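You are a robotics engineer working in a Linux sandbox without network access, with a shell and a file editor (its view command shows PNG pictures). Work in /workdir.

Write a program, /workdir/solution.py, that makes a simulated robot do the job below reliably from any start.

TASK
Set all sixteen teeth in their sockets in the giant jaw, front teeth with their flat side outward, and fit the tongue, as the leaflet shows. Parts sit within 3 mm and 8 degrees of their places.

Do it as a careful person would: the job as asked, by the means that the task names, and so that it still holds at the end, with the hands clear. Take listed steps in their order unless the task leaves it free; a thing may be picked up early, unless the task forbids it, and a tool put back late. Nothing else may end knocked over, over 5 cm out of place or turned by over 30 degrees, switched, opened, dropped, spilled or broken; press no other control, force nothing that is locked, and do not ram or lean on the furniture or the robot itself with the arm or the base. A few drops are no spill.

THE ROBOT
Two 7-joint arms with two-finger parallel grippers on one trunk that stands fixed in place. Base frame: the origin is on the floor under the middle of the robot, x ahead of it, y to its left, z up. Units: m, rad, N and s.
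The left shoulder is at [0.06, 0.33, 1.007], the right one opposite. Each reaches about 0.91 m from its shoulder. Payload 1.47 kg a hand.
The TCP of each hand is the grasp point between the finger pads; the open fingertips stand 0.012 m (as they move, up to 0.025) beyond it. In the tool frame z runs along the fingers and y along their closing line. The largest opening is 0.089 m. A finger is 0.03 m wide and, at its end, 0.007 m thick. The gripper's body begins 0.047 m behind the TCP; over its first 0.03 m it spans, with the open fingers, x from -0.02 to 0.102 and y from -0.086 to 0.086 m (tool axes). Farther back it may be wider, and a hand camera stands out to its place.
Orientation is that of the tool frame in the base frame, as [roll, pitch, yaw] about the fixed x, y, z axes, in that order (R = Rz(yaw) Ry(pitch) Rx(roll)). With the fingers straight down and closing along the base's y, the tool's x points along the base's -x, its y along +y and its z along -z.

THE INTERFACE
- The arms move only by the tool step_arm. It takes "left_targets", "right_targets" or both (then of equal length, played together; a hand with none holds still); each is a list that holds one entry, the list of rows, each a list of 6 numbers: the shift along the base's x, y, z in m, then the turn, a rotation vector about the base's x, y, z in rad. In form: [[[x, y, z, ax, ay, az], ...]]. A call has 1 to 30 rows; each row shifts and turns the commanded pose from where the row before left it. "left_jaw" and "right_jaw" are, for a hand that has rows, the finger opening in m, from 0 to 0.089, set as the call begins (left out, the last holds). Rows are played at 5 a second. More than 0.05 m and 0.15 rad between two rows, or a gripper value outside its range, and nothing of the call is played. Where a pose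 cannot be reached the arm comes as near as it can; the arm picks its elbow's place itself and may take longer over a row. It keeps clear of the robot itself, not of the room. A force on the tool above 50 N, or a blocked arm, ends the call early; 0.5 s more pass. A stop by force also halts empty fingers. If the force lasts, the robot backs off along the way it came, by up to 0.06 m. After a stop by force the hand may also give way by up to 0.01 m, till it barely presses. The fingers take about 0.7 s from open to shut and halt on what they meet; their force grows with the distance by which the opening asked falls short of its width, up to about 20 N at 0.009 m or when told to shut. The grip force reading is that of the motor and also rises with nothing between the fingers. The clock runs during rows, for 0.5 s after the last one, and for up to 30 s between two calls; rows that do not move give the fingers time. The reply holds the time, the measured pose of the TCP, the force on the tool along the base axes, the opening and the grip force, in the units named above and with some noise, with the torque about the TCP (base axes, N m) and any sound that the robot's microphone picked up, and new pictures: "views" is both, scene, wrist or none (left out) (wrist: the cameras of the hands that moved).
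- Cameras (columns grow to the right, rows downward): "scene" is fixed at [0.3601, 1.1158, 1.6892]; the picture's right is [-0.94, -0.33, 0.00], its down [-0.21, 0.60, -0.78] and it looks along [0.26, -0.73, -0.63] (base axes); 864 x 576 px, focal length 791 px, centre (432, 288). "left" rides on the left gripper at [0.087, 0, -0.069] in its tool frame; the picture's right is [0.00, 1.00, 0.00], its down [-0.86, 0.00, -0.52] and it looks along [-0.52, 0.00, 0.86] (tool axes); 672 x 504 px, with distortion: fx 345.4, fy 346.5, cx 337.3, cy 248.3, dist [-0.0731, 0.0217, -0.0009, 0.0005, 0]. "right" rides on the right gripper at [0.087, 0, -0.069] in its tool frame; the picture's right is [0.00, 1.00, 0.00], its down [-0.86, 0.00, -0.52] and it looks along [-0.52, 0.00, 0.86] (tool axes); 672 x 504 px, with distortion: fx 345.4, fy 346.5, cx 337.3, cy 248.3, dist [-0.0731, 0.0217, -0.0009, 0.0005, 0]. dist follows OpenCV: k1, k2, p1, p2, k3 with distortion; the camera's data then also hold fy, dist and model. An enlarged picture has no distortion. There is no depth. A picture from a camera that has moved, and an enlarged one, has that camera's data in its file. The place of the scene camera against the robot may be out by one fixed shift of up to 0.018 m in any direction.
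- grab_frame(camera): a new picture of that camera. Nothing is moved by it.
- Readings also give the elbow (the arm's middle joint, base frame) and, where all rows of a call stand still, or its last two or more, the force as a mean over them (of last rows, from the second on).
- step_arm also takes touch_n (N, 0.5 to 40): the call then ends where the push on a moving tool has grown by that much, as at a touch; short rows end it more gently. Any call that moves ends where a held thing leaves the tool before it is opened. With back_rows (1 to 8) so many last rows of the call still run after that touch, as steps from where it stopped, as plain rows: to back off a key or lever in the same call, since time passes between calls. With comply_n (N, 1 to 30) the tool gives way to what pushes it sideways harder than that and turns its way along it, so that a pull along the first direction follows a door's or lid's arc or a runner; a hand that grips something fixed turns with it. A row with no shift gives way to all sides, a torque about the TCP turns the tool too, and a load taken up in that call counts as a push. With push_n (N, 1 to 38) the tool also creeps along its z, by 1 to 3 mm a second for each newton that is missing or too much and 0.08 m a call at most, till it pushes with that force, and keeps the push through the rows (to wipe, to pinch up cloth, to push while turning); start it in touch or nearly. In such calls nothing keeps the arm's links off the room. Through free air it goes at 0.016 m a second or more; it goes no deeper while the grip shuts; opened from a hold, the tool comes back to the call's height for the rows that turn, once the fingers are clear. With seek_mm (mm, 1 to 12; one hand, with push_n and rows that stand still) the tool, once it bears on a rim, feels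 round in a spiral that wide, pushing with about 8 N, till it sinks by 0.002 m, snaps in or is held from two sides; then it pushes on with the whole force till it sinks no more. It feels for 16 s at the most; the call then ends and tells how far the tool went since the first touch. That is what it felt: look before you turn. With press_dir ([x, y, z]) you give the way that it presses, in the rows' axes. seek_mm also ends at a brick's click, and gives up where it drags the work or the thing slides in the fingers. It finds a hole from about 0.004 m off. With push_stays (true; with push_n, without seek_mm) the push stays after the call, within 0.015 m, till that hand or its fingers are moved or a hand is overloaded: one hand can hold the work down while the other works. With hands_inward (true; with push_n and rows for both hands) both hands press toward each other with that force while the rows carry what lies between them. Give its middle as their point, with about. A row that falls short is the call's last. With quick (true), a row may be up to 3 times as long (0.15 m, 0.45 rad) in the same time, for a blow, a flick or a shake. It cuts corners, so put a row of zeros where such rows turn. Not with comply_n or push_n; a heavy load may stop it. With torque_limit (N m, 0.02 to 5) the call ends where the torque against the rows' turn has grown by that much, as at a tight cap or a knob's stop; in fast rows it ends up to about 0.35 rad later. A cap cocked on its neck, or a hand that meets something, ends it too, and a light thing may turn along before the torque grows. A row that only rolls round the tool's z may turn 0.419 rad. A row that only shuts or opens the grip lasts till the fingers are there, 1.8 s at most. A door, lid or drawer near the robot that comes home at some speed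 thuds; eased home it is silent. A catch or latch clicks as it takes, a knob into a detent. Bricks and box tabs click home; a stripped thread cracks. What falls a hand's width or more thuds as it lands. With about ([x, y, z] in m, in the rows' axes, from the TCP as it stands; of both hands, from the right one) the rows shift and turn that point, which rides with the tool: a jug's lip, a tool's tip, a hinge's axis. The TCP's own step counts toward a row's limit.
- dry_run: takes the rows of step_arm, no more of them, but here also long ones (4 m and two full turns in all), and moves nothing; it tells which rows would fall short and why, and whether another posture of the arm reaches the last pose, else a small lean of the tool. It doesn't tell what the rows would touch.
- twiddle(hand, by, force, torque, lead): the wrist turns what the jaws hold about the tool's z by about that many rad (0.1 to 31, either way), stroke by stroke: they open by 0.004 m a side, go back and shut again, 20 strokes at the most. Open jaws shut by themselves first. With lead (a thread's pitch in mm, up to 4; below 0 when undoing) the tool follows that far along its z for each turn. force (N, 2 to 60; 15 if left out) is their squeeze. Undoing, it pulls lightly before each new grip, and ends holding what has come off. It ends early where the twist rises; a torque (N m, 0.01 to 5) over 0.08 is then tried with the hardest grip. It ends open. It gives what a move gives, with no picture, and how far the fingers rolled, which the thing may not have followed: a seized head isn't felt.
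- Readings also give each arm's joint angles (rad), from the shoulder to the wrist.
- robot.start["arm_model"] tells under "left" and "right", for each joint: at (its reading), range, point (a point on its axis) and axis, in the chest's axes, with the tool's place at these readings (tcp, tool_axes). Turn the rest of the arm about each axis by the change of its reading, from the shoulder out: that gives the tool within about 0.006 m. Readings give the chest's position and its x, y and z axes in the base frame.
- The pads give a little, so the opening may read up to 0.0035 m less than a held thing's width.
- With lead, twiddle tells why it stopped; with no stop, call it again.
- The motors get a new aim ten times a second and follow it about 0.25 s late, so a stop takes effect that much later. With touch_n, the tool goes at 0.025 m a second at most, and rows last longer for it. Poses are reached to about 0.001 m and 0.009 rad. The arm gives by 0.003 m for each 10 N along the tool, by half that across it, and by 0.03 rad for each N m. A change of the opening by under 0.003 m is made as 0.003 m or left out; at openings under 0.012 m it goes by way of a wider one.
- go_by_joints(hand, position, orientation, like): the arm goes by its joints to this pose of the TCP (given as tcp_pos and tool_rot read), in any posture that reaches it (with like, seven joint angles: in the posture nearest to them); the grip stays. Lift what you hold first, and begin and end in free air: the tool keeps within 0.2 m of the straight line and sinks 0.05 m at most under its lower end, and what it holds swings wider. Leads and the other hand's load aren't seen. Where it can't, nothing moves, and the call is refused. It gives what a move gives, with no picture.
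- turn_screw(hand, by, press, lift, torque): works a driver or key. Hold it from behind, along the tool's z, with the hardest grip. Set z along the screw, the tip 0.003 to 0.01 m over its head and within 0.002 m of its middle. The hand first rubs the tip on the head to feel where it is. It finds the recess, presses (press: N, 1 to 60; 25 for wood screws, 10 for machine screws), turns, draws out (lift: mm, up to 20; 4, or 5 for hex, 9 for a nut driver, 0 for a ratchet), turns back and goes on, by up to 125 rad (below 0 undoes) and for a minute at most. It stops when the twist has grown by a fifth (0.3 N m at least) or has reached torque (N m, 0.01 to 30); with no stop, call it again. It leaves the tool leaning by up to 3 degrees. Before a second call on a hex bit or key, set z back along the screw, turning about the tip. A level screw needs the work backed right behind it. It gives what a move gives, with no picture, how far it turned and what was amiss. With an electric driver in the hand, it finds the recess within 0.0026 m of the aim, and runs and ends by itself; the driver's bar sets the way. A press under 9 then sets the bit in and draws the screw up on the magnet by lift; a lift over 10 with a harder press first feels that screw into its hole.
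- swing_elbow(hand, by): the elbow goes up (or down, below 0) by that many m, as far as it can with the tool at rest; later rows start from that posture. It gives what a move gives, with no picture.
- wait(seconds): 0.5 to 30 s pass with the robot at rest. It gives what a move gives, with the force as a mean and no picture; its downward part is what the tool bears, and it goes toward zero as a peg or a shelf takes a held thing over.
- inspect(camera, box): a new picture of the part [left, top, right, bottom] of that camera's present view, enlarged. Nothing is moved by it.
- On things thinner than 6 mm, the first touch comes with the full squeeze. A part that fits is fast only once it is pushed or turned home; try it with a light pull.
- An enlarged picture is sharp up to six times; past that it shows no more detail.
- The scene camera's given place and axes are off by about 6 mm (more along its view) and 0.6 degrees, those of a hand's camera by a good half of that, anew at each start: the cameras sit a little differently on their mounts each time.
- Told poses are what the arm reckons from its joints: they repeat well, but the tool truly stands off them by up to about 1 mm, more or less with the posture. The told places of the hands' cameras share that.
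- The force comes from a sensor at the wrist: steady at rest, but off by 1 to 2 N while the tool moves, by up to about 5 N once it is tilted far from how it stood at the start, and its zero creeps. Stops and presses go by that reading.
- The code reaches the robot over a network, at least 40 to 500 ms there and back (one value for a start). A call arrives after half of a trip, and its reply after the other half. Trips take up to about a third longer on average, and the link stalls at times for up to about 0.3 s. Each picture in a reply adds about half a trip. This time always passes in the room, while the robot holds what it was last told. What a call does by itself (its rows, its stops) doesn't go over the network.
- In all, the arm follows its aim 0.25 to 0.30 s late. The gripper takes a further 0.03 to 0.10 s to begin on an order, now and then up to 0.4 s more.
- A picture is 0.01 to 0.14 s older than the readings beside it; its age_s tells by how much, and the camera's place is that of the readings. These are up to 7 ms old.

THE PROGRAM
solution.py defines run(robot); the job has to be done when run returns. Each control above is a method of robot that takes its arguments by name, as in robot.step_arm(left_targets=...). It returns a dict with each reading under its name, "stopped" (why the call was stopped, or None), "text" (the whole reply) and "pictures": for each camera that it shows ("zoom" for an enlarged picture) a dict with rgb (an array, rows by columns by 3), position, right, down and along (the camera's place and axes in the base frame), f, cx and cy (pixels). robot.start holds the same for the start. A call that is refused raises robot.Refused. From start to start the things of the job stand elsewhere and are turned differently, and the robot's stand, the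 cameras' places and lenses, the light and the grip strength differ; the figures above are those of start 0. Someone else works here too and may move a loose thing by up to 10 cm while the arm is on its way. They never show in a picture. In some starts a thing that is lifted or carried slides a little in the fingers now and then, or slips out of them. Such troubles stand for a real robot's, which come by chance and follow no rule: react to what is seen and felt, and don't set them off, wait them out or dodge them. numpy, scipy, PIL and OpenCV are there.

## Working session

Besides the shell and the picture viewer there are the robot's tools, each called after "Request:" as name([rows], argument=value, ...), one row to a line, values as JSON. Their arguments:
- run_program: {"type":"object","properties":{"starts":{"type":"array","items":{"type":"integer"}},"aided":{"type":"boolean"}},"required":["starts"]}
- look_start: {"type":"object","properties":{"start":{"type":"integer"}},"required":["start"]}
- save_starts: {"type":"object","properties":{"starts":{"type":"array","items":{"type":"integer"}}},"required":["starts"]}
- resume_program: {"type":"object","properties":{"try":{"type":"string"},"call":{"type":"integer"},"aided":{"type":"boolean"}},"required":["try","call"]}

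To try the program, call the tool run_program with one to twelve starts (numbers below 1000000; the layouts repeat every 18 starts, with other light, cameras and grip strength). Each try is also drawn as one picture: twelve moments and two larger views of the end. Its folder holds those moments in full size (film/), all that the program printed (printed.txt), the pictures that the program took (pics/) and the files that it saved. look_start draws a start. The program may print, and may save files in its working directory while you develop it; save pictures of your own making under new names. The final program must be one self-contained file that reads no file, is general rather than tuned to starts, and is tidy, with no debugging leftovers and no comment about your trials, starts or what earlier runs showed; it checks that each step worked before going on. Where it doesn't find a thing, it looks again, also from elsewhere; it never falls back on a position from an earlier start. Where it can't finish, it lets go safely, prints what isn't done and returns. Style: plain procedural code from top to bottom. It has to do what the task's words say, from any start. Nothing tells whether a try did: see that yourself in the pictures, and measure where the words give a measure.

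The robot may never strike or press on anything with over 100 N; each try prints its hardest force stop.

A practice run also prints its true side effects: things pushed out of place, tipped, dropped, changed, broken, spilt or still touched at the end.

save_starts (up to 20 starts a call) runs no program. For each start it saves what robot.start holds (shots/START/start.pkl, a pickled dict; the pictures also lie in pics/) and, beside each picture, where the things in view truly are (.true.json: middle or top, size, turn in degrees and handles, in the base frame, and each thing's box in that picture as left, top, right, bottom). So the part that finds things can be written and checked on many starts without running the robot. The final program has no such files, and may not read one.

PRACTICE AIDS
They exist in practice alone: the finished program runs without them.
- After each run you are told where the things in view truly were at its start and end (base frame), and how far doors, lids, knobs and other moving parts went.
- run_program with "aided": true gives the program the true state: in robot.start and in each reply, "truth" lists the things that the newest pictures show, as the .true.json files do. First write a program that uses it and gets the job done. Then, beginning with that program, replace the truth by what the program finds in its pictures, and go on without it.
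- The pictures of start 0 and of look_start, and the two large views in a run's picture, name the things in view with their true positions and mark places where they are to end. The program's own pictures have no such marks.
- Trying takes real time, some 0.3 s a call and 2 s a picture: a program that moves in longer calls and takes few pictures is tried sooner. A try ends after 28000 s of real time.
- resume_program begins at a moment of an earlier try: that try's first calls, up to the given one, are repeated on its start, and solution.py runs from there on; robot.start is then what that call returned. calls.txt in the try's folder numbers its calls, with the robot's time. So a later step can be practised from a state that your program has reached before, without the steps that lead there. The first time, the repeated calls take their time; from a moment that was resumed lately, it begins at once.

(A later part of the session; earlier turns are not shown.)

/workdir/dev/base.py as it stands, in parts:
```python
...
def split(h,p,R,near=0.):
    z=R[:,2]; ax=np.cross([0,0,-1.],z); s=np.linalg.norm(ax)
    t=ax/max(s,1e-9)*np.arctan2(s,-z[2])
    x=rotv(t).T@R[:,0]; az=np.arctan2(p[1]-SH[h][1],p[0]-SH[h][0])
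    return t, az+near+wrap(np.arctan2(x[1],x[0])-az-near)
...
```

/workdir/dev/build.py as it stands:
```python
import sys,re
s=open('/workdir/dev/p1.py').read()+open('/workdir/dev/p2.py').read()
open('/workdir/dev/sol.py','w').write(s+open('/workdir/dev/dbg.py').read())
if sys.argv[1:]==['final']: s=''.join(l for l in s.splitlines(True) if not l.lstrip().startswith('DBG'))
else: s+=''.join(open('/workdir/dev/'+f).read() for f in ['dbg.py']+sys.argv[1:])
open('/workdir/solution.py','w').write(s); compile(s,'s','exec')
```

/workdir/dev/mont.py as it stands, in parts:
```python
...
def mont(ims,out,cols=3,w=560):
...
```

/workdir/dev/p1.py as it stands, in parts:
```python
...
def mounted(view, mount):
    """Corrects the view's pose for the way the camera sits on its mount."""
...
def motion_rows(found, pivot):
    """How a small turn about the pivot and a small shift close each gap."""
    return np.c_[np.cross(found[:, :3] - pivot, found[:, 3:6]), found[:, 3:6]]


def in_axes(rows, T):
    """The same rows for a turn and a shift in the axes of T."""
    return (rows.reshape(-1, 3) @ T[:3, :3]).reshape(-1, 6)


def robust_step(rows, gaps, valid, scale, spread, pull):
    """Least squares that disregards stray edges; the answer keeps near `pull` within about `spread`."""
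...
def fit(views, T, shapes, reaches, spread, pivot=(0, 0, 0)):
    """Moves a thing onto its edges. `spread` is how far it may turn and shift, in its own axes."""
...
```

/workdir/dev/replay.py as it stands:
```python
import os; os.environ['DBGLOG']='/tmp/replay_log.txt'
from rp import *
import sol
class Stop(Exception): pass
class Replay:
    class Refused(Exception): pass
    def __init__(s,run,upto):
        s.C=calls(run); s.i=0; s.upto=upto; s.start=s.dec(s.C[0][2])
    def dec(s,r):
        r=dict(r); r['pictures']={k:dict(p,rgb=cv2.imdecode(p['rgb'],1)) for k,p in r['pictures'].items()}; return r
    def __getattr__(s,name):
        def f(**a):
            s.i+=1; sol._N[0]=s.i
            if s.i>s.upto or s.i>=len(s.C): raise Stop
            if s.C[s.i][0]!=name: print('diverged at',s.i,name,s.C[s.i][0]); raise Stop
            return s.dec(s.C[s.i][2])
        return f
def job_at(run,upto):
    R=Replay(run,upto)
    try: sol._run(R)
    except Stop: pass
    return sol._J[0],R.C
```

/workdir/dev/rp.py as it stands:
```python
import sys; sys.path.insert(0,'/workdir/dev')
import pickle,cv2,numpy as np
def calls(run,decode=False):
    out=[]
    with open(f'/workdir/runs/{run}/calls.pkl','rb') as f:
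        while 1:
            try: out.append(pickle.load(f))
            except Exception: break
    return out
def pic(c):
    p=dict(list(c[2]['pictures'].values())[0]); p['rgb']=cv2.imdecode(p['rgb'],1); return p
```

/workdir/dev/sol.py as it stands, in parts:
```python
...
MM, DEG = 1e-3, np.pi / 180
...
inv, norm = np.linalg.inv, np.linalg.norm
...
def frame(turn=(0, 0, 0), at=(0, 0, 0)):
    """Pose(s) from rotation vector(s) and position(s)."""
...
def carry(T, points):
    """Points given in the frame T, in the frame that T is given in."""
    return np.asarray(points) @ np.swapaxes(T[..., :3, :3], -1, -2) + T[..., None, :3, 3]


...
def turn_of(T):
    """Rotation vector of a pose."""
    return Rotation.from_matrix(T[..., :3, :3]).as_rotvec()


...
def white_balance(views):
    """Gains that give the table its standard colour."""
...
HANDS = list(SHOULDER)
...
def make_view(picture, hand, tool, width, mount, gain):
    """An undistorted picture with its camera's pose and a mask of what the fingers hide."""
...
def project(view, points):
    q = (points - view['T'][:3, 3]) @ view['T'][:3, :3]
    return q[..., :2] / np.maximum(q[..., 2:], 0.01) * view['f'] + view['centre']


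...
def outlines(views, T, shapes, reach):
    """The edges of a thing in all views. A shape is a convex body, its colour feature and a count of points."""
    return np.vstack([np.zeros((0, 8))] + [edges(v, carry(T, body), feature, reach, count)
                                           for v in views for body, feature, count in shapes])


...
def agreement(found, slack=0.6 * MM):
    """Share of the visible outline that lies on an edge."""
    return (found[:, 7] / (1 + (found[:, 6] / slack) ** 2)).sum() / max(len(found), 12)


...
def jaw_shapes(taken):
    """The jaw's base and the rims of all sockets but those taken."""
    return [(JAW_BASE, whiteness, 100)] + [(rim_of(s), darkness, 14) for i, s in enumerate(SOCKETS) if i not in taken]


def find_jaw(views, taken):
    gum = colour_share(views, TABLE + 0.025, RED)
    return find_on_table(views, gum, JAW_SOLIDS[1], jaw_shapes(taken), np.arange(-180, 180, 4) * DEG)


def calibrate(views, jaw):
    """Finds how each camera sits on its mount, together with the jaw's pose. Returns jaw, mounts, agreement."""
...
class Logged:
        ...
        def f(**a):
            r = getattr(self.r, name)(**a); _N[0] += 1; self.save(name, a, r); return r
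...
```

```bash
cd /workdir/runs/026_start105; ls pics | head -30; ls pics | wc -l; awk '{print $4}' calls.txt | head -130 | uniq -c | awk '{printf "%s×%s ", $2, $1}'; echo; cat ../../dev/mont.py; cat ../../dev/t14.py; du -sh .
```

```text
000_left.json
000_left.png
000_right.json
000_right.png
000_scene.json
000_scene.png
005_left.json
005_left.png
006_right.json
006_right.png
008_left.json
008_left.png
009_right.json
009_right.png
012_left.json
012_left.png
013_right.json
013_right.png
015_left.json
015_left.png
016_right.json
016_right.png
019_left.json
019_left.png
020_right.json
020_right.png
022_left.json
022_left.png
023_right.json
023_right.png
4038
go_by_joints×2 step_arm×1 grab_frame×2 step_arm×1 grab_frame×2 step_arm×1 grab_frame×2 step_arm×1 grab_frame×2 step_arm×1 grab_frame×2 step_arm×1 grab_frame×2 step_arm×1 grab_frame×2 step_arm×1 grab_frame×2 step_arm×1 grab_frame×2 step_arm×1 grab_frame×2 go_by_joints×2 step_arm×1 inspect×1 go_by_joints×1 step_arm×1 inspect×1 step_arm×1 go_by_joints×1 step_arm×1 inspect×1 go_by_joints×1 step_arm×1 inspect×1 go_by_joints×2 step_arm×1 inspect×1 go_by_joints×1 step_arm×1 inspect×1 step_arm×1 go_by_joints×1 step_arm×1 inspect×1 go_by_joints×1 step_arm×1 inspect×1 go_by_joints×2 step_arm×1 grab_frame×2 step_arm×1 grab_frame×2 step_arm×1 grab_frame×2 step_arm×1 grab_frame×2 step_arm×1 grab_frame×2 step_arm×1 grab_frame×2 step_arm×1 grab_frame×2 step_arm×1 grab_frame×2 step_arm×1 grab_frame×2 step_arm×1 grab_frame×2 go_by_joints×2 step_arm×1 inspect×1 go_by_joints×1 step_arm×1 inspect×1 step_arm×1 go_by_joints×1 step_arm×1 inspect×1 go_by_joints×1 step_arm×1 inspect×1 go_by_joints×2 step_arm×1 inspect×1 go_by_joints×1 step_arm×1 inspect×1 step_arm×1 go_by_joints×1 step_arm×1 inspect×1 go_by_joints×1 step_arm×1 inspect×1 go_by_joints×2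 step_arm×1 grab_frame×2 step_arm×1 grab_frame×2 step_arm×1 grab_frame×1 
import sys,cv2,numpy as np
def mont(ims,out,cols=3,w=560):
    g=[]
    for im in ims:
        if isinstance(im,str): im=cv2.imread(im)
        g.append(cv2.resize(im,(w,int(round(im.shape[0]*w/im.shape[1]))),interpolation=cv2.INTER_AREA if im.shape[1]>w else cv2.INTER_CUBIC))
    H=max(i.shape[0] for i in g)
    g=[np.pad(i,((0,H-i.shape[0]),(0,0),(0,0))) for i in g]
    while len(g)%cols: g.append(np.zeros_like(g[0]))
    cv2.imwrite(out,np.vstack([np.hstack(g[i:i+cols]) for i in range(0,len(g),cols)]))
if __name__=='__main__':
    mont(sys.argv[4:],sys.argv[1],int(sys.argv[2]),int(sys.argv[3]))
# redo the surveys of a run offline and compare with the truth
from replay import *
from sol import *
import sys,re
def sweep_at(job,C,n):
    V=[]; now={}
    for i in range(n+1):
        now.update(C[i][2])
        if i>n-30 and C[i][0]=='grab_frame':
            h=C[i][1]['camera']; job.now=now; V.append(make_view(pic(C[i]),h,tool_of(job,h),opening(job,h),job.mounts[h],job.gains[h]))
    return V[-20:]
def truth_at(C,n):
    for i in range(n,0,-1):
        t=C[i][2].get('truth')
        if t and len(t)>=14: return t
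if __name__=='__main__':
  for a in sys.argv[1:]:
    run,ns=a.split(':'); job,C=job_at(run,61); L=open(f'../runs/{run}/log.txt').read().splitlines()
    for n in map(int,ns.split(',')):
        n=max(int(l.split()[0]) for l in L if ' SURVEY ' in l and int(l.split()[0])<=n)
        V=sweep_at(job,C,n); job.trays=find_trays(V); job.clutter,job.table=find_clutter(V,job.jaw,job.trays); S=surface_map(fixed_solids(job.jaw,job.trays),job.clutter); P=[]
        for k in range(2):
            new=find_parts(without(V,P),S,job.table,P); P+=new
            print(run,n,'pass',k,len(new),[sol._desc(p) for p in new if k or tilt_of(p['T'])>20*DEG or p['score']<.6])
825M	.
```

```bash
cd /workdir/runs/026_start105/pics; ls *zoom.png | head -8; python ../../../dev/mont.py /workdir/v/a.png 4 380 $(ls *zoom.png | head -8) 012_left.png 013_right.png 029_left.png 030_right.png; cat $(ls *zoom.json | head -1); echo; cat 012_left.json; echo; sed -n 1,8p ../calls.txt; cat ../../../dev/replay.py
```

```text
042_zoom.png
046_zoom.png
051_zoom.png
054_zoom.png
059_zoom.png
063_zoom.png
068_zoom.png
071_zoom.png
{"position": [0.7723, 0.1464, 0.9901], "right": [0.8107, -0.5489, 0.2037], "down": [-0.5726, -0.671, 0.471], "along": [-0.1219, -0.4984, -0.8583], "f": 530.2, "cx": 334.4, "cy": 251.0, "age_s": 0.03}
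{"position": [0.598, 0.3477, 1.0691], "right": [0.04, -0.9992, -0.0019], "down": [-0.9766, -0.0387, -0.2117], "along": [0.2115, 0.0103, -0.9773], "f": 345.4, "cx": 337.3, "cy": 248.3, "fy": 346.5, "dist": [-0.0731, 0.0217, -0.0009, 0.0005, 0], "model": "radial", "age_s": 0.029}
1 3.5 s go_by_joints
2 7.1 s go_by_joints
3 8.2 s step_arm
4 8.3 s grab_frame
5 8.6 s grab_frame
6 10.4 s step_arm
7 10.5 s grab_frame
8 10.8 s grab_frame
import os; os.environ['DBGLOG']='/tmp/replay_log.txt'
from rp import *
import sol
class Stop(Exception): pass
class Replay:
    class Refused(Exception): pass
    def __init__(s,run,upto):
        s.C=calls(run); s.i=0; s.upto=upto; s.start=s.dec(s.C[0][2])
    def dec(s,r):
        r=dict(r); r['pictures']={k:dict(p,rgb=cv2.imdecode(p['rgb'],1)) for k,p in r['pictures'].items()}; return r
    def __getattr__(s,name):
        def f(**a):
            s.i+=1; sol._N[0]=s.i
            if s.i>s.upto or s.i>=len(s.C): raise Stop
            if s.C[s.i][0]!=name: print('diverged at',s.i,name,s.C[s.i][0]); raise Stop
            return s.dec(s.C[s.i][2])
        return f
def job_at(run,upto):
    R=Replay(run,upto)
    try: sol._run(R)
    except Stop: pass
    return sol._J[0],R.C
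```

View /workdir/v/a.png

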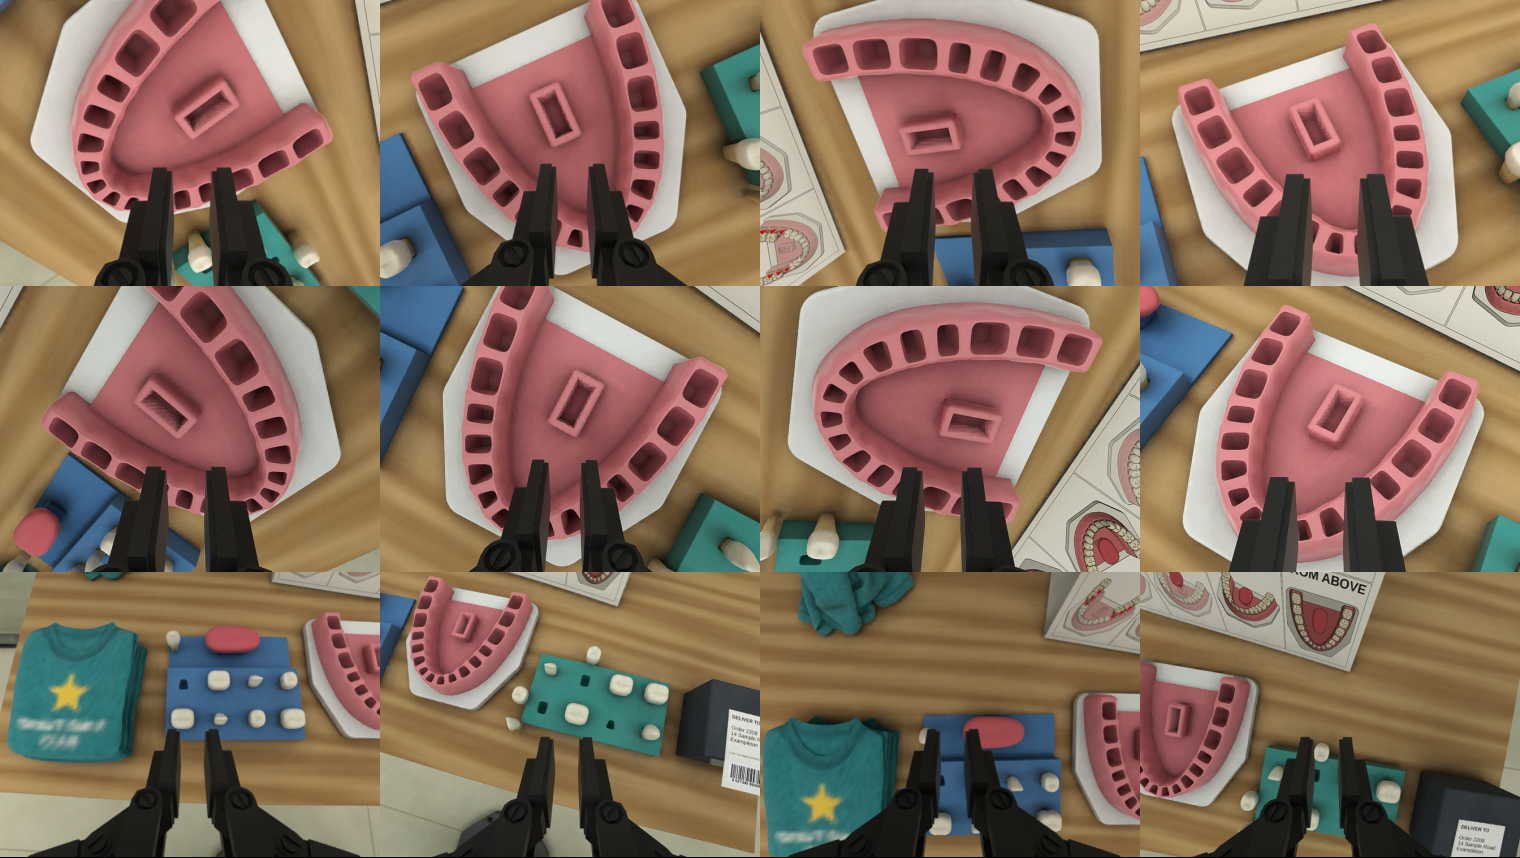

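```bash
cd /workdir/dev; cat > t19.py <<'E'
# redo the first look of a run from its saved pictures
import os; os.environ['DBGLOG']='/tmp/l.txt'
import sol,json,glob,sys
from sol import *
CAM=frame(at=[.087,0,-.069]); CAM[:3,:3]=np.c_[[0,1,0],[-.857,0,-.515],[-.515,0,.857]]
def load(f,hand):
    p=json.load(open(f[:-3]+'json')); p['rgb']=cv2.imread(f)[...,::-1].copy()
    T=frame(at=p['position']); T[:3,:3]=np.c_[p['right'],p['down'],p['along']]
    return make_view(p,hand,T@inv(CAM),0.015,np.eye(4),np.ones(3,np.float32))
def first(run,k=0):
    F=sorted(glob.glob(f'../runs/{run}/pics/*.png'),key=lambda f:int(f.split('/')[-1].split('_')[0]))[3:][28*k:28*k+28]
    V=[load(f,f.split('_')[-1][:-4]) for f in F[:20]]; Zs=[load(f,HANDS[i//4]) for i,f in enumerate(F[20:])]
    g={h:white_balance([v for v in V if v['hand']==h]) for h in HANDS}
    for v in V+Zs: v['gain']=g[v['hand']]
    return V,Zs,find_jaw(V,())
def draw(Zs,jaw):
    ims=[]
    for v in Zs:
        im=v['rgb'][...,::-1].copy()
        for body,_,_ in jaw_shapes(()): cv2.polylines(im,[(cv2.convexHull(project(v,carry(jaw,body)).astype(np.float32))*16).astype(np.int32)],True,(0,255,0),1,cv2.LINE_AA,4)
        ims.append(im)
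    return ims
if __name__=='__main__':
  from mont import mont
  for k in range(2):
    V,Zs,jaw=first(sys.argv[1],k); print(jaw[:3,3]*1e3,turn_of(jaw)/DEG)
    if k==0: a=draw(Zs,jaw)
    jaw,m,w=calibrate(Zs,jaw); print(jaw[:3,3]*1e3,turn_of(jaw)/DEG,'%.2f'%w,[(turn_of(T)/DEG,T[:3,3]*1e3) for T in m.values()])
    print(['%.2f'%agreement(outlines([v],jaw,jaw_shapes(()),1.5*MM),1.2*MM) for v in Zs])
    if k==0: mont(draw(Zs,jaw),'../v/a.png',4,400)
E
python build.py; python t19.py 026_start105; python build.py final
```

```text
[743.3  27.6 740.1] [ 0.  -0.   0.2]
[741.6  30.9 741.3] [ 0. -0. -0.] 0.12 [(array([0.3, 0.2, 0.3]), array([-2.7,  2.5,  0.4])), (array([-0.6, -0. , -0.4]), array([ 2.3, -3.1,  7.1]))]
['0.28', '0.88', '0.12', '0.72', '0.85', '0.90', '0.87', '0.86']
[743.4  27.7 740.1] [-0.  -0.   0.4]
[741.4  30.9 741.3] [-0.  -0.  -0.1] 0.14 [(array([0.2, 0.1, 0.3]), array([-2.2,  2.5,  0.4])), (array([-0.6, -0. , -0.3]), array([ 2.3, -3.4,  7.1]))]
['0.32', '0.88', '0.14', '0.75', '0.86', '0.91', '0.87', '0.85']
```

View /workdir/v/a.png

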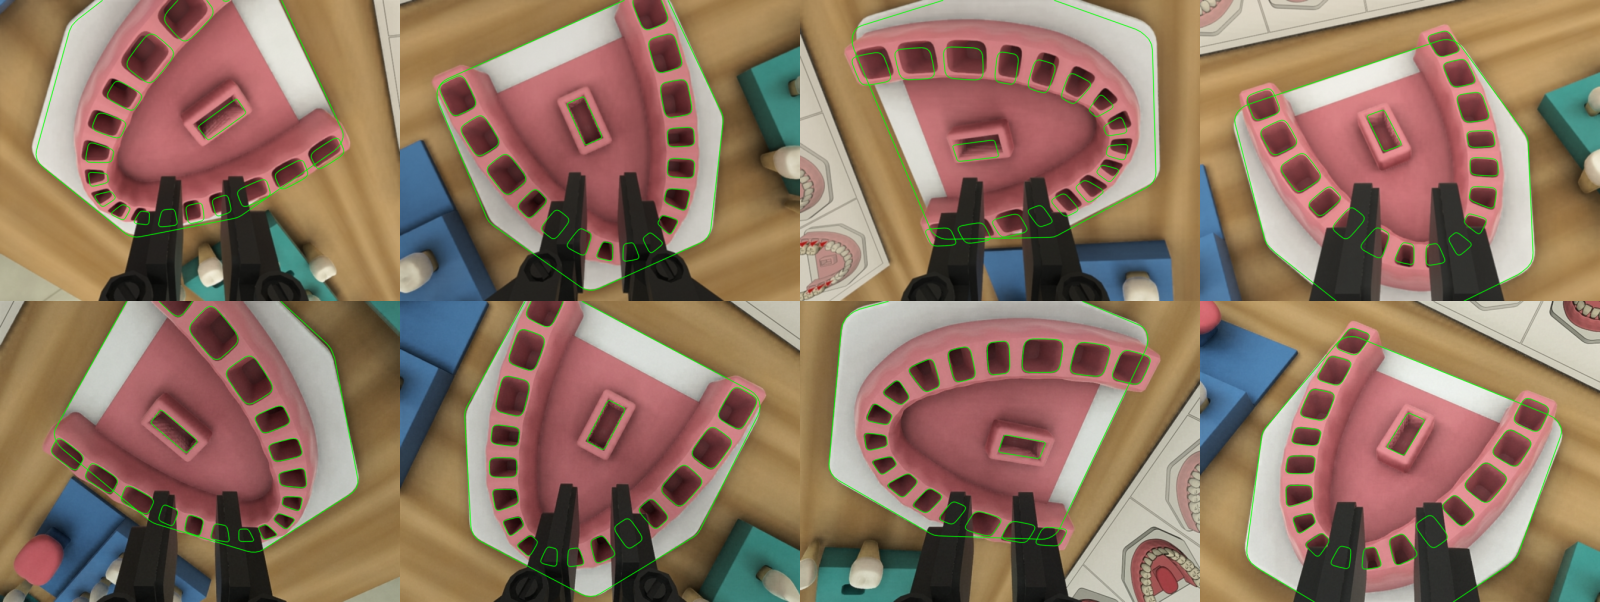

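```bash
cd /workdir/dev; python build.py; python build.py final; cat > t20.py <<'E'
from t19 import *
np.set_printoptions(precision=2)
V,Zs,jaw0=first('026_start105')
sh=jaw_shapes(())
for v in Zs:
    T,_=fit([v],jaw0,sh[:1],(12,10,8,6),(1,1,3,15,15,8)); T,f=fit([v],T,sh,(4,3,2,1.5,1.5),(1,1,3,15,15,8)); print(T[:3,3]*1e3,turn_of(T)/DEG,'%.2f'%agreement(f,1.2*MM))
def cal(views,jaw,reaches,soft):
    spread = np.r_[np.tile([.4, .4, .4, 3, 3, 4], 2), .01, .01, 20, 50, 50, .9] * np.tile(np.repeat([DEG, MM], 3), 3)
    total, shapes = np.zeros(18), jaw_shapes(())
    for reach in np.array(reaches) * MM:
        rows, found = [], []
        for v in views:
            k = 6 * (v['hand'] == 'right')
            found.append(outlines([mounted(v, frame(total[k:k + 3], total[k + 3:k + 6]))], jaw, shapes[:1] if reach > 5 * MM else shapes, reach))
            rows.append(np.zeros((len(found[-1]), 18)))
            rows[-1][:, k:k + 6] = -in_axes(motion_rows(found[-1], v['T'][:3, 3]), v['T'])
            rows[-1][:, 12:] = motion_rows(found[-1], jaw[:3, 3])
        ag=[agreement(f, 1.2 * MM) for f in found]; found=np.vstack(found)
        step = robust_step(np.vstack(rows), found[:, 6], found[:, 7] / 40, reach *soft, spread, -total)
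        total += step
        jaw = frame(step[12:15], jaw[:3, 3] + step[15:]) @ frame(at=-jaw[:3, 3]) @ jaw
        print('  ',reach*1e3,np.array(ag),jaw[:3,3]*1e3,total[:3]/DEG,total[3:6]*1e3,total[6:9]/DEG,total[9:12]*1e3)
cal(Zs,jaw0,[8,6,4,3,2,1.5,1.5],.5); print()
cal(Zs,jaw0,[14,12,10,8,6,4,3,2,1.5,1.5],.5)
E
python t20.py
```

```text
[742.86  34.07 739.49] [-0.03 -0.1   0.56] 0.90
[742.27  28.03 741.51] [-0.25 -0.08  0.43] 0.91
[736.14  25.77 739.04] [-0.16  0.15  0.3 ] 0.90
[740.27  29.57 743.27] [-0.23  0.16  0.42] 0.88
[743.46  29.18 747.76] [-0.27 -0.3  -0.55] 0.86
[740.09  32.39 748.05] [ 0.26 -0.74 -0.44] 0.90
[737.27  32.48 747.6 ] [ 0.51 -0.4  -0.18] 0.90
[737.61  31.17 748.46] [ 0.43 -0.41 -0.44] 0.88
   8.0 [0.47 0.63 0.12 0.48 0.27 0.33 0.23 0.24] [740.83  30.9  740.47] [0.24 0.05 0.13] [-2.17  3.77  2.14] [-0.52 -0.08 -0.23] [ 1.87 -2.22  7.61]
   6.0 [0.44 0.74 0.27 0.64 0.51 0.8  0.56 0.64] [740.5   31.51 740.43] [0.2  0.07 0.29] [-2.4   4.1   2.34] [-0.48  0.01 -0.1 ] [ 1.18 -1.89  7.85]
   4.0 [0.58 0.78 0.33 0.63 0.57 0.89 0.42 0.79] [740.52  31.29 740.21] [0.39 0.17 0.59] [-2.53  5.    2.25] [-0.94 -0.02 -0.17] [ 1.58 -4.31  7.6 ]
   3.0 [0.61 0.78 0.37 0.74 0.61 0.83 0.54 0.77] [740.62  31.3  740.28] [0.35 0.18 0.56] [-2.55  4.62  2.1 ] [-0.89 -0.03 -0.15] [ 1.68 -4.08  7.54]
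   2.0 [0.6  0.8  0.33 0.75 0.65 0.84 0.55 0.79] [741.07  31.26 740.49] [0.27 0.17 0.44] [-2.64  3.58  1.6 ] [-0.75 -0.04 -0.18] [ 1.89 -3.67  7.54]
   1.5 [0.49 0.85 0.18 0.77 0.77 0.89 0.65 0.81] [741.52  31.03 741.01] [0.26 0.17 0.33] [-2.74  2.76  0.85] [-0.62 -0.04 -0.28] [ 2.14 -3.33  7.32]
   1.5 [0.31 0.87 0.12 0.77 0.86 0.91 0.82 0.84] [741.58  30.86 741.31] [0.28 0.16 0.33] [-2.67  2.51  0.45] [-0.57 -0.04 -0.35] [ 2.25 -3.1   7.14]

   14.0 [0.48 0.61 0.12 0.46 0.27 0.33 0.25 0.25] [740.55  31.17 740.51] [ 0.28 -0.09 -0.01] [-1.46  4.38  2.76] [-0.52 -0.17 -0.4 ] [ 2.15 -1.85  7.89]
   12.0 [0.51 0.67 0.34 0.62 0.45 0.81 0.43 0.69] [740.53  31.36 740.65] [0.29 0.   0.05] [-1.97  4.49  2.68] [-0.49 -0.1  -0.26] [ 1.76 -1.82  7.96]
   10.0 [0.51 0.66 0.33 0.62 0.45 0.82 0.45 0.71] [740.55  31.45 740.62] [0.29 0.03 0.15] [-2.16  4.59  2.57] [-0.47 -0.04 -0.16] [ 1.46 -1.86  7.95]
   8.0 [0.52 0.66 0.32 0.61 0.46 0.81 0.48 0.7 ] [740.51  31.44 740.46] [0.28 0.04 0.19] [-2.2   4.52  2.57] [-0.49  0.01 -0.14] [ 1.21 -1.92  7.99]
   6.0 [0.53 0.69 0.32 0.62 0.47 0.8  0.45 0.69] [740.46  31.51 740.38] [0.22 0.06 0.28] [-2.35  4.21  2.41] [-0.48  0.02 -0.09] [ 1.07 -1.81  7.96]
   4.0 [0.58 0.77 0.33 0.64 0.55 0.89 0.4  0.8 ] [740.49  31.28 740.18] [0.39 0.18 0.59] [-2.53  4.99  2.27] [-0.95 -0.02 -0.18] [ 1.57 -4.3   7.62]
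   3.0 [0.61 0.78 0.37 0.74 0.6  0.83 0.53 0.77] [740.61  31.29 740.28] [0.35 0.18 0.56] [-2.54  4.64  2.1 ] [-0.89 -0.03 -0.15] [ 1.66 -4.09  7.53]
   2.0 [0.6  0.8  0.33 0.75 0.64 0.84 0.55 0.79] [741.05  31.27 740.49] [0.27 0.17 0.44] [-2.63  3.6   1.6 ] [-0.75 -0.04 -0.18] [ 1.88 -3.66  7.54]
   1.5 [0.49 0.85 0.19 0.77 0.77 0.89 0.65 0.81] [741.52  31.03 741.  ] [0.26 0.17 0.33] [-2.74  2.76  0.87] [-0.62 -0.04 -0.28] [ 2.14 -3.34  7.33]
   1.5 [0.32 0.87 0.12 0.77 0.86 0.91 0.81 0.84] [741.58  30.87 741.31] [0.27 0.16 0.33] [-2.67  2.51  0.45] [-0.56 -0.04 -0.35] [ 2.25 -3.1   7.14]
```

```bash
cd /workdir/dev; cat > t21.py <<'E'
from t19 import *
from replay import *
np.set_printoptions(precision=2)
def cal(views,jaw,weight,prior=[.4,.4,.4,3,3,4],zs=.9,verbose=True):
    sh=jaw_shapes(()); F=[]
    for v in views:
        mounted(v,np.eye(4))
        T,_=fit([v],jaw,sh[:1],(12,10,8,6),(1,1,3,15,15,8)); T,f=fit([v],T,sh,(4,3,2,1.5,1.5),(1,1,3,15,15,8))
        f=f[(f[:,7]>0)&(abs(f[:,6])<MM)]; F.append((carry(inv(T),f[:,:3]),f[:,3:6]@v['T'][:3,:3]))
    spread = np.r_[np.tile(prior, 2), .01, .01, 20, 50, 50, zs] * np.tile(np.repeat([DEG, MM], 3), 3); total=np.zeros(18)
    for it in range(3):
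        rows,gaps=[],[]
        for v,(p,n) in zip(views,F):
            k = 6 * (v['hand'] == 'right'); C=v['told']@frame(total[k:k + 3], total[k + 3:k + 6]); P=carry(jaw,p); N=n@C[:3,:3].T; f=np.c_[P,N]
            gaps.append(((C[:3,3]-P)*N).sum(1)); r=np.zeros((len(P),18)); r[:,k:k+6]=-in_axes(motion_rows(f,C[:3,3]),C); r[:,12:]=motion_rows(f,jaw[:3,3]); rows.append(r)
        R=np.vstack(rows); g=np.concatenate(gaps); step=robust_step(R,g,np.full(len(g),weight),1,spread,-total); total+=step
        jaw = frame(step[12:15], jaw[:3, 3] + step[15:]) @ frame(at=-jaw[:3, 3]) @ jaw
    if verbose: print('  rms',np.array([np.sqrt((g**2).mean())*1e3 for g in gaps]),jaw[:3,3]*1e3,total[:3]/DEG,total[3:6]*1e3,total[6:9]/DEG,total[9:12]*1e3)
    return jaw,total,gaps
if __name__=='__main__':
  for run in sys.argv[1:]:
    V,Zs,jaw0=first(run); print(run)
    for w in (1/40,1): cal(Zs,jaw0,w)
E
python t21.py 026_start10{5,4,3,2,1,0}
```

```text
026_start105
  rms [0.9  0.75 1.51 0.85 1.16 0.75 1.31 0.79] [740.24  31.28 740.14] [0.42 0.15 0.59] [-2.57  5.62  2.41] [-1.   -0.05 -0.29] [ 1.67 -4.67  7.65]
  rms [0.92 0.79 1.49 0.78 1.15 0.82 1.29 0.74] [740.29  31.35 740.03] [0.49 0.18 0.76] [-2.79  5.92  2.55] [-1.17 -0.08 -0.18] [ 1.82 -5.47  7.79]
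026_start104
  rms [0.82 0.4  0.3  0.44 0.42 0.37 0.6  0.39] [702.22  21.14 740.04] [-0.01 -0.38  0.55] [0.67 3.26 4.55] [-0.2   0.1  -0.06] [-1.82  1.19 -2.55]
  rms [0.78 0.42 0.31 0.42 0.42 0.37 0.62 0.39] [702.21  21.2  740.03] [ 0.01 -0.43  0.75] [0.86 3.37 4.6 ] [-0.21  0.12  0.12] [-1.94  1.1  -2.55]
026_start103
  rms [0.48 0.51 1.02 0.65 0.82 0.47 0.72 0.32] [740.47 129.68 741.13] [ 0.25  0.31 -0.  ] [-1.26  2.26 -1.68] [-0.12 -0.29 -0.07] [-3.36  2.98  0.78]
  rms [0.45 0.53 1.02 0.66 0.79 0.46 0.69 0.31] [740.41 129.66 741.35] [ 0.36  0.35 -0.04] [-1.4   2.81 -1.92] [-0.06 -0.28 -0.1 ] [-3.41  3.36  0.55]
026_start102
  rms [3.22 0.73 0.75 0.51 0.51 0.4  0.47 0.45] [740.46 129.65 739.5 ] [0.16 0.24 0.7 ] [ 0.45 -2.55  0.36] [-0.58 -0.38  0.11] [ 0.97  0.41 -0.04]
  rms [3.06 0.74 0.78 0.5  0.52 0.42 0.49 0.48] [740.53 129.8  739.19] [0.08 0.29 1.11] [ 0.11 -2.93  0.65] [-0.71 -0.45  0.46] [ 1.27 -0.31  0.26]
026_start101
  rms [0.46 0.38 0.4  0.37 0.48 0.39 0.48 0.32] [739.25 129.5  739.82] [-0.11  0.15  0.  ] [-0.41  2.63 -0.98] [-0.14  0.28  0.1 ] [-2.78  1.43  5.51]
  rms [0.46 0.38 0.39 0.37 0.48 0.38 0.48 0.32] [739.25 129.52 739.79] [-0.11  0.16  0.05] [-0.51  2.64 -0.95] [-0.15  0.33  0.15] [-3.04  1.38  5.57]
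026_start100
  rms [0.51 0.42 0.54 0.37 0.56 0.39 0.56 0.3 ] [727.17 124.24 740.67] [-0.15  0.22  0.07] [-0.44  0.57  0.9 ] [-0.3   0.21  0.01] [ 2.29 -3.75  2.45]
  rms [0.51 0.41 0.54 0.37 0.54 0.39 0.55 0.3 ] [727.19 124.26 740.64] [-0.16  0.25  0.13] [-0.56  0.5   0.92] [-0.37  0.21  0.05] [ 2.29 -4.05  2.47]
```

```bash
cd /workdir/dev; cat > t22.py <<'E'
from t21 import *
np.set_printoptions(precision=1,linewidth=220)
for run in sys.argv[1:]:
  for k in range(1+(run[-1]=='5')):
    V,Zs,jaw0=first(run,k); jaw,total,gaps=cal(Zs,jaw0,1/40,verbose=False); out=[]
    for v in Zs:
        k = 6 * (v['hand'] == 'right'); mounted(v,frame(total[k:k + 3], total[k + 3:k + 6]))
        T,f=fit([v],jaw,jaw_shapes(()),(4,3,2,1.5,1.5),(1,1,3,15,15,8),(0,0,.04)); out.append(str(((carry(T,[[0,0,.04]])-carry(jaw,[[0,0,.04]]))[0]*1e3))+'%.2f'%agreement(f,1.2*MM))
    print(run,' '.join(out).replace('  ',' '))
E
python t22.py 026_start10{5,4,3,2,1,0}; for s in 105 104 103 102 101 100; do python - <<E
import json,glob
F=sorted(glob.glob('../runs/026_start$s/pics/0[3-7]*zoom.json'))[:8]; print($s,[json.load(open(f))['age_s'] for f in F], end=' ')
L=open('../runs/026_start$s/calls.txt').read().splitlines(); print([l.split()[1] for l in L[33:40]])
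E
done
```

```text
026_start105 [-1.4 0.1 -1.3]0.90 [-1.  0.5 -1.1]0.92 [-1.1 -1.4 -0.9]0.89 [-0.8 0.8 -0.7]0.89 [1.3 0.7 0.6]0.88 [1.1 0.1 0.3]0.91 [ 0.8 -1.2 1. ]0.91 [ 0.6 -0.2 1.4]0.90
026_start105 [-1.2 0. -1.1]0.91 [-1.  0.6 -1.1]0.92 [-1.1 -1.4 -0.7]0.90 [-0.6 0.7 -0.7]0.90 [1.3 0.6 0.8]0.88 [ 0.9 -0.  0.5]0.91 [ 0.7 -1.1 0.8]0.91 [ 0.7 -0.2 1.3]0.89
026_start104 [-0.5 1. -0.2]0.88 [-0.4 -0.3 -0.5]0.93 [-0.1 -0.  0.1]0.91 [-0.3 -0.4 -0.3]0.90 [ 0.7 -0.2 0.4]0.89 [ 0.4 0. -0.1]0.91 [ 0.2 -0.5 0.6]0.90 [ 0.3 -0.  0.1]0.90
026_start103 [-0.6 -0.5 -0.3]0.89 [-0.6 -0.2 -0.5]0.92 [ 0.4 -1.5 -0.2]0.91 [-1.  0.2 -0. ]0.90 [0. 1. 0.2]0.87 [0.4 0.3 0.1]0.92 [0.4 0.6 1.1]0.92 [-0. -0.1 0.4]0.90
026_start102 [-2.5 -0.7 -0.3]0.89 [-1.  0.3 -0.2]0.91 [ 0.5 -1.2 0.2]0.90 [-0.9 -0.1 0.4]0.89 [ 0.1 0.6 -0. ]0.89 [0.4 0.2 0. ]0.92 [ 0.2 -0.2 0.6]0.91 [ 0.5 -0.2 0.3]0.90
026_start101 [-0.4 0.5 -0. ]0.89 [-0.3 0. -0.8]0.93 [-0.4 -0. -0.4]0.90 [-0.5 0.1 0.6]0.90 [ 0.7 -0.  0.1]0.87 [ 0.4 -0.1 0.1]0.92 [ 0.1 -0.4 0.5]0.92 [ 0.1 -0.1 0.2]0.90
026_start100 [-0.7 -0.2 -0.8]0.89 [-0.5 -0. -0.4]0.93 [-0.3 -0.8 0.1]0.90 [-0.4 0.3 0.1]0.90 [0.6 0.2 0.2]0.88 [ 0.2 0.2 -0. ]0.92 [ 0.5 -0.2 0.5]0.92 [-0.1 -0.1 0.3]0.90
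105 [0.03, 0.037, 0.038, 0.048, 0.042, 0.018, 0.046, 0.05] ['37.3', '38.3', '38.5', '41.0', '42.0', '42.2', '43.2']
104 [0.027, 0.035, 0.025, 0.03, 0.025, 0.019, 0.023, 0.019] ['32.2', '33.2', '33.2', '35.6', '36.6', '36.6', '37.5']
103 [0.036, 0.024, 0.048, 0.026, 0.023, 0.034, 0.039, 0.03] ['34.6', '35.7', '35.8', '38.2', '39.2', '39.3', '40.4']
102 [0.041, 0.03, 0.032, 0.022, 0.049, 0.031, 0.029, 0.041] ['37.9', '39.1', '39.3', '41.8', '42.9', '43.1', '44.2']
101 [0.132, 0.128, 0.139, 0.134, 0.119, 0.118, 0.125, 0.111] ['34.2', '35.3', '35.4', '37.8', '38.8', '38.9', '39.9']
100 [0.131, 0.124, 0.134, 0.136, 0.125, 0.127, 0.124, 0.12] ['39.4', '40.6', '40.9', '43.4', '44.6', '44.8', '46.0']
```

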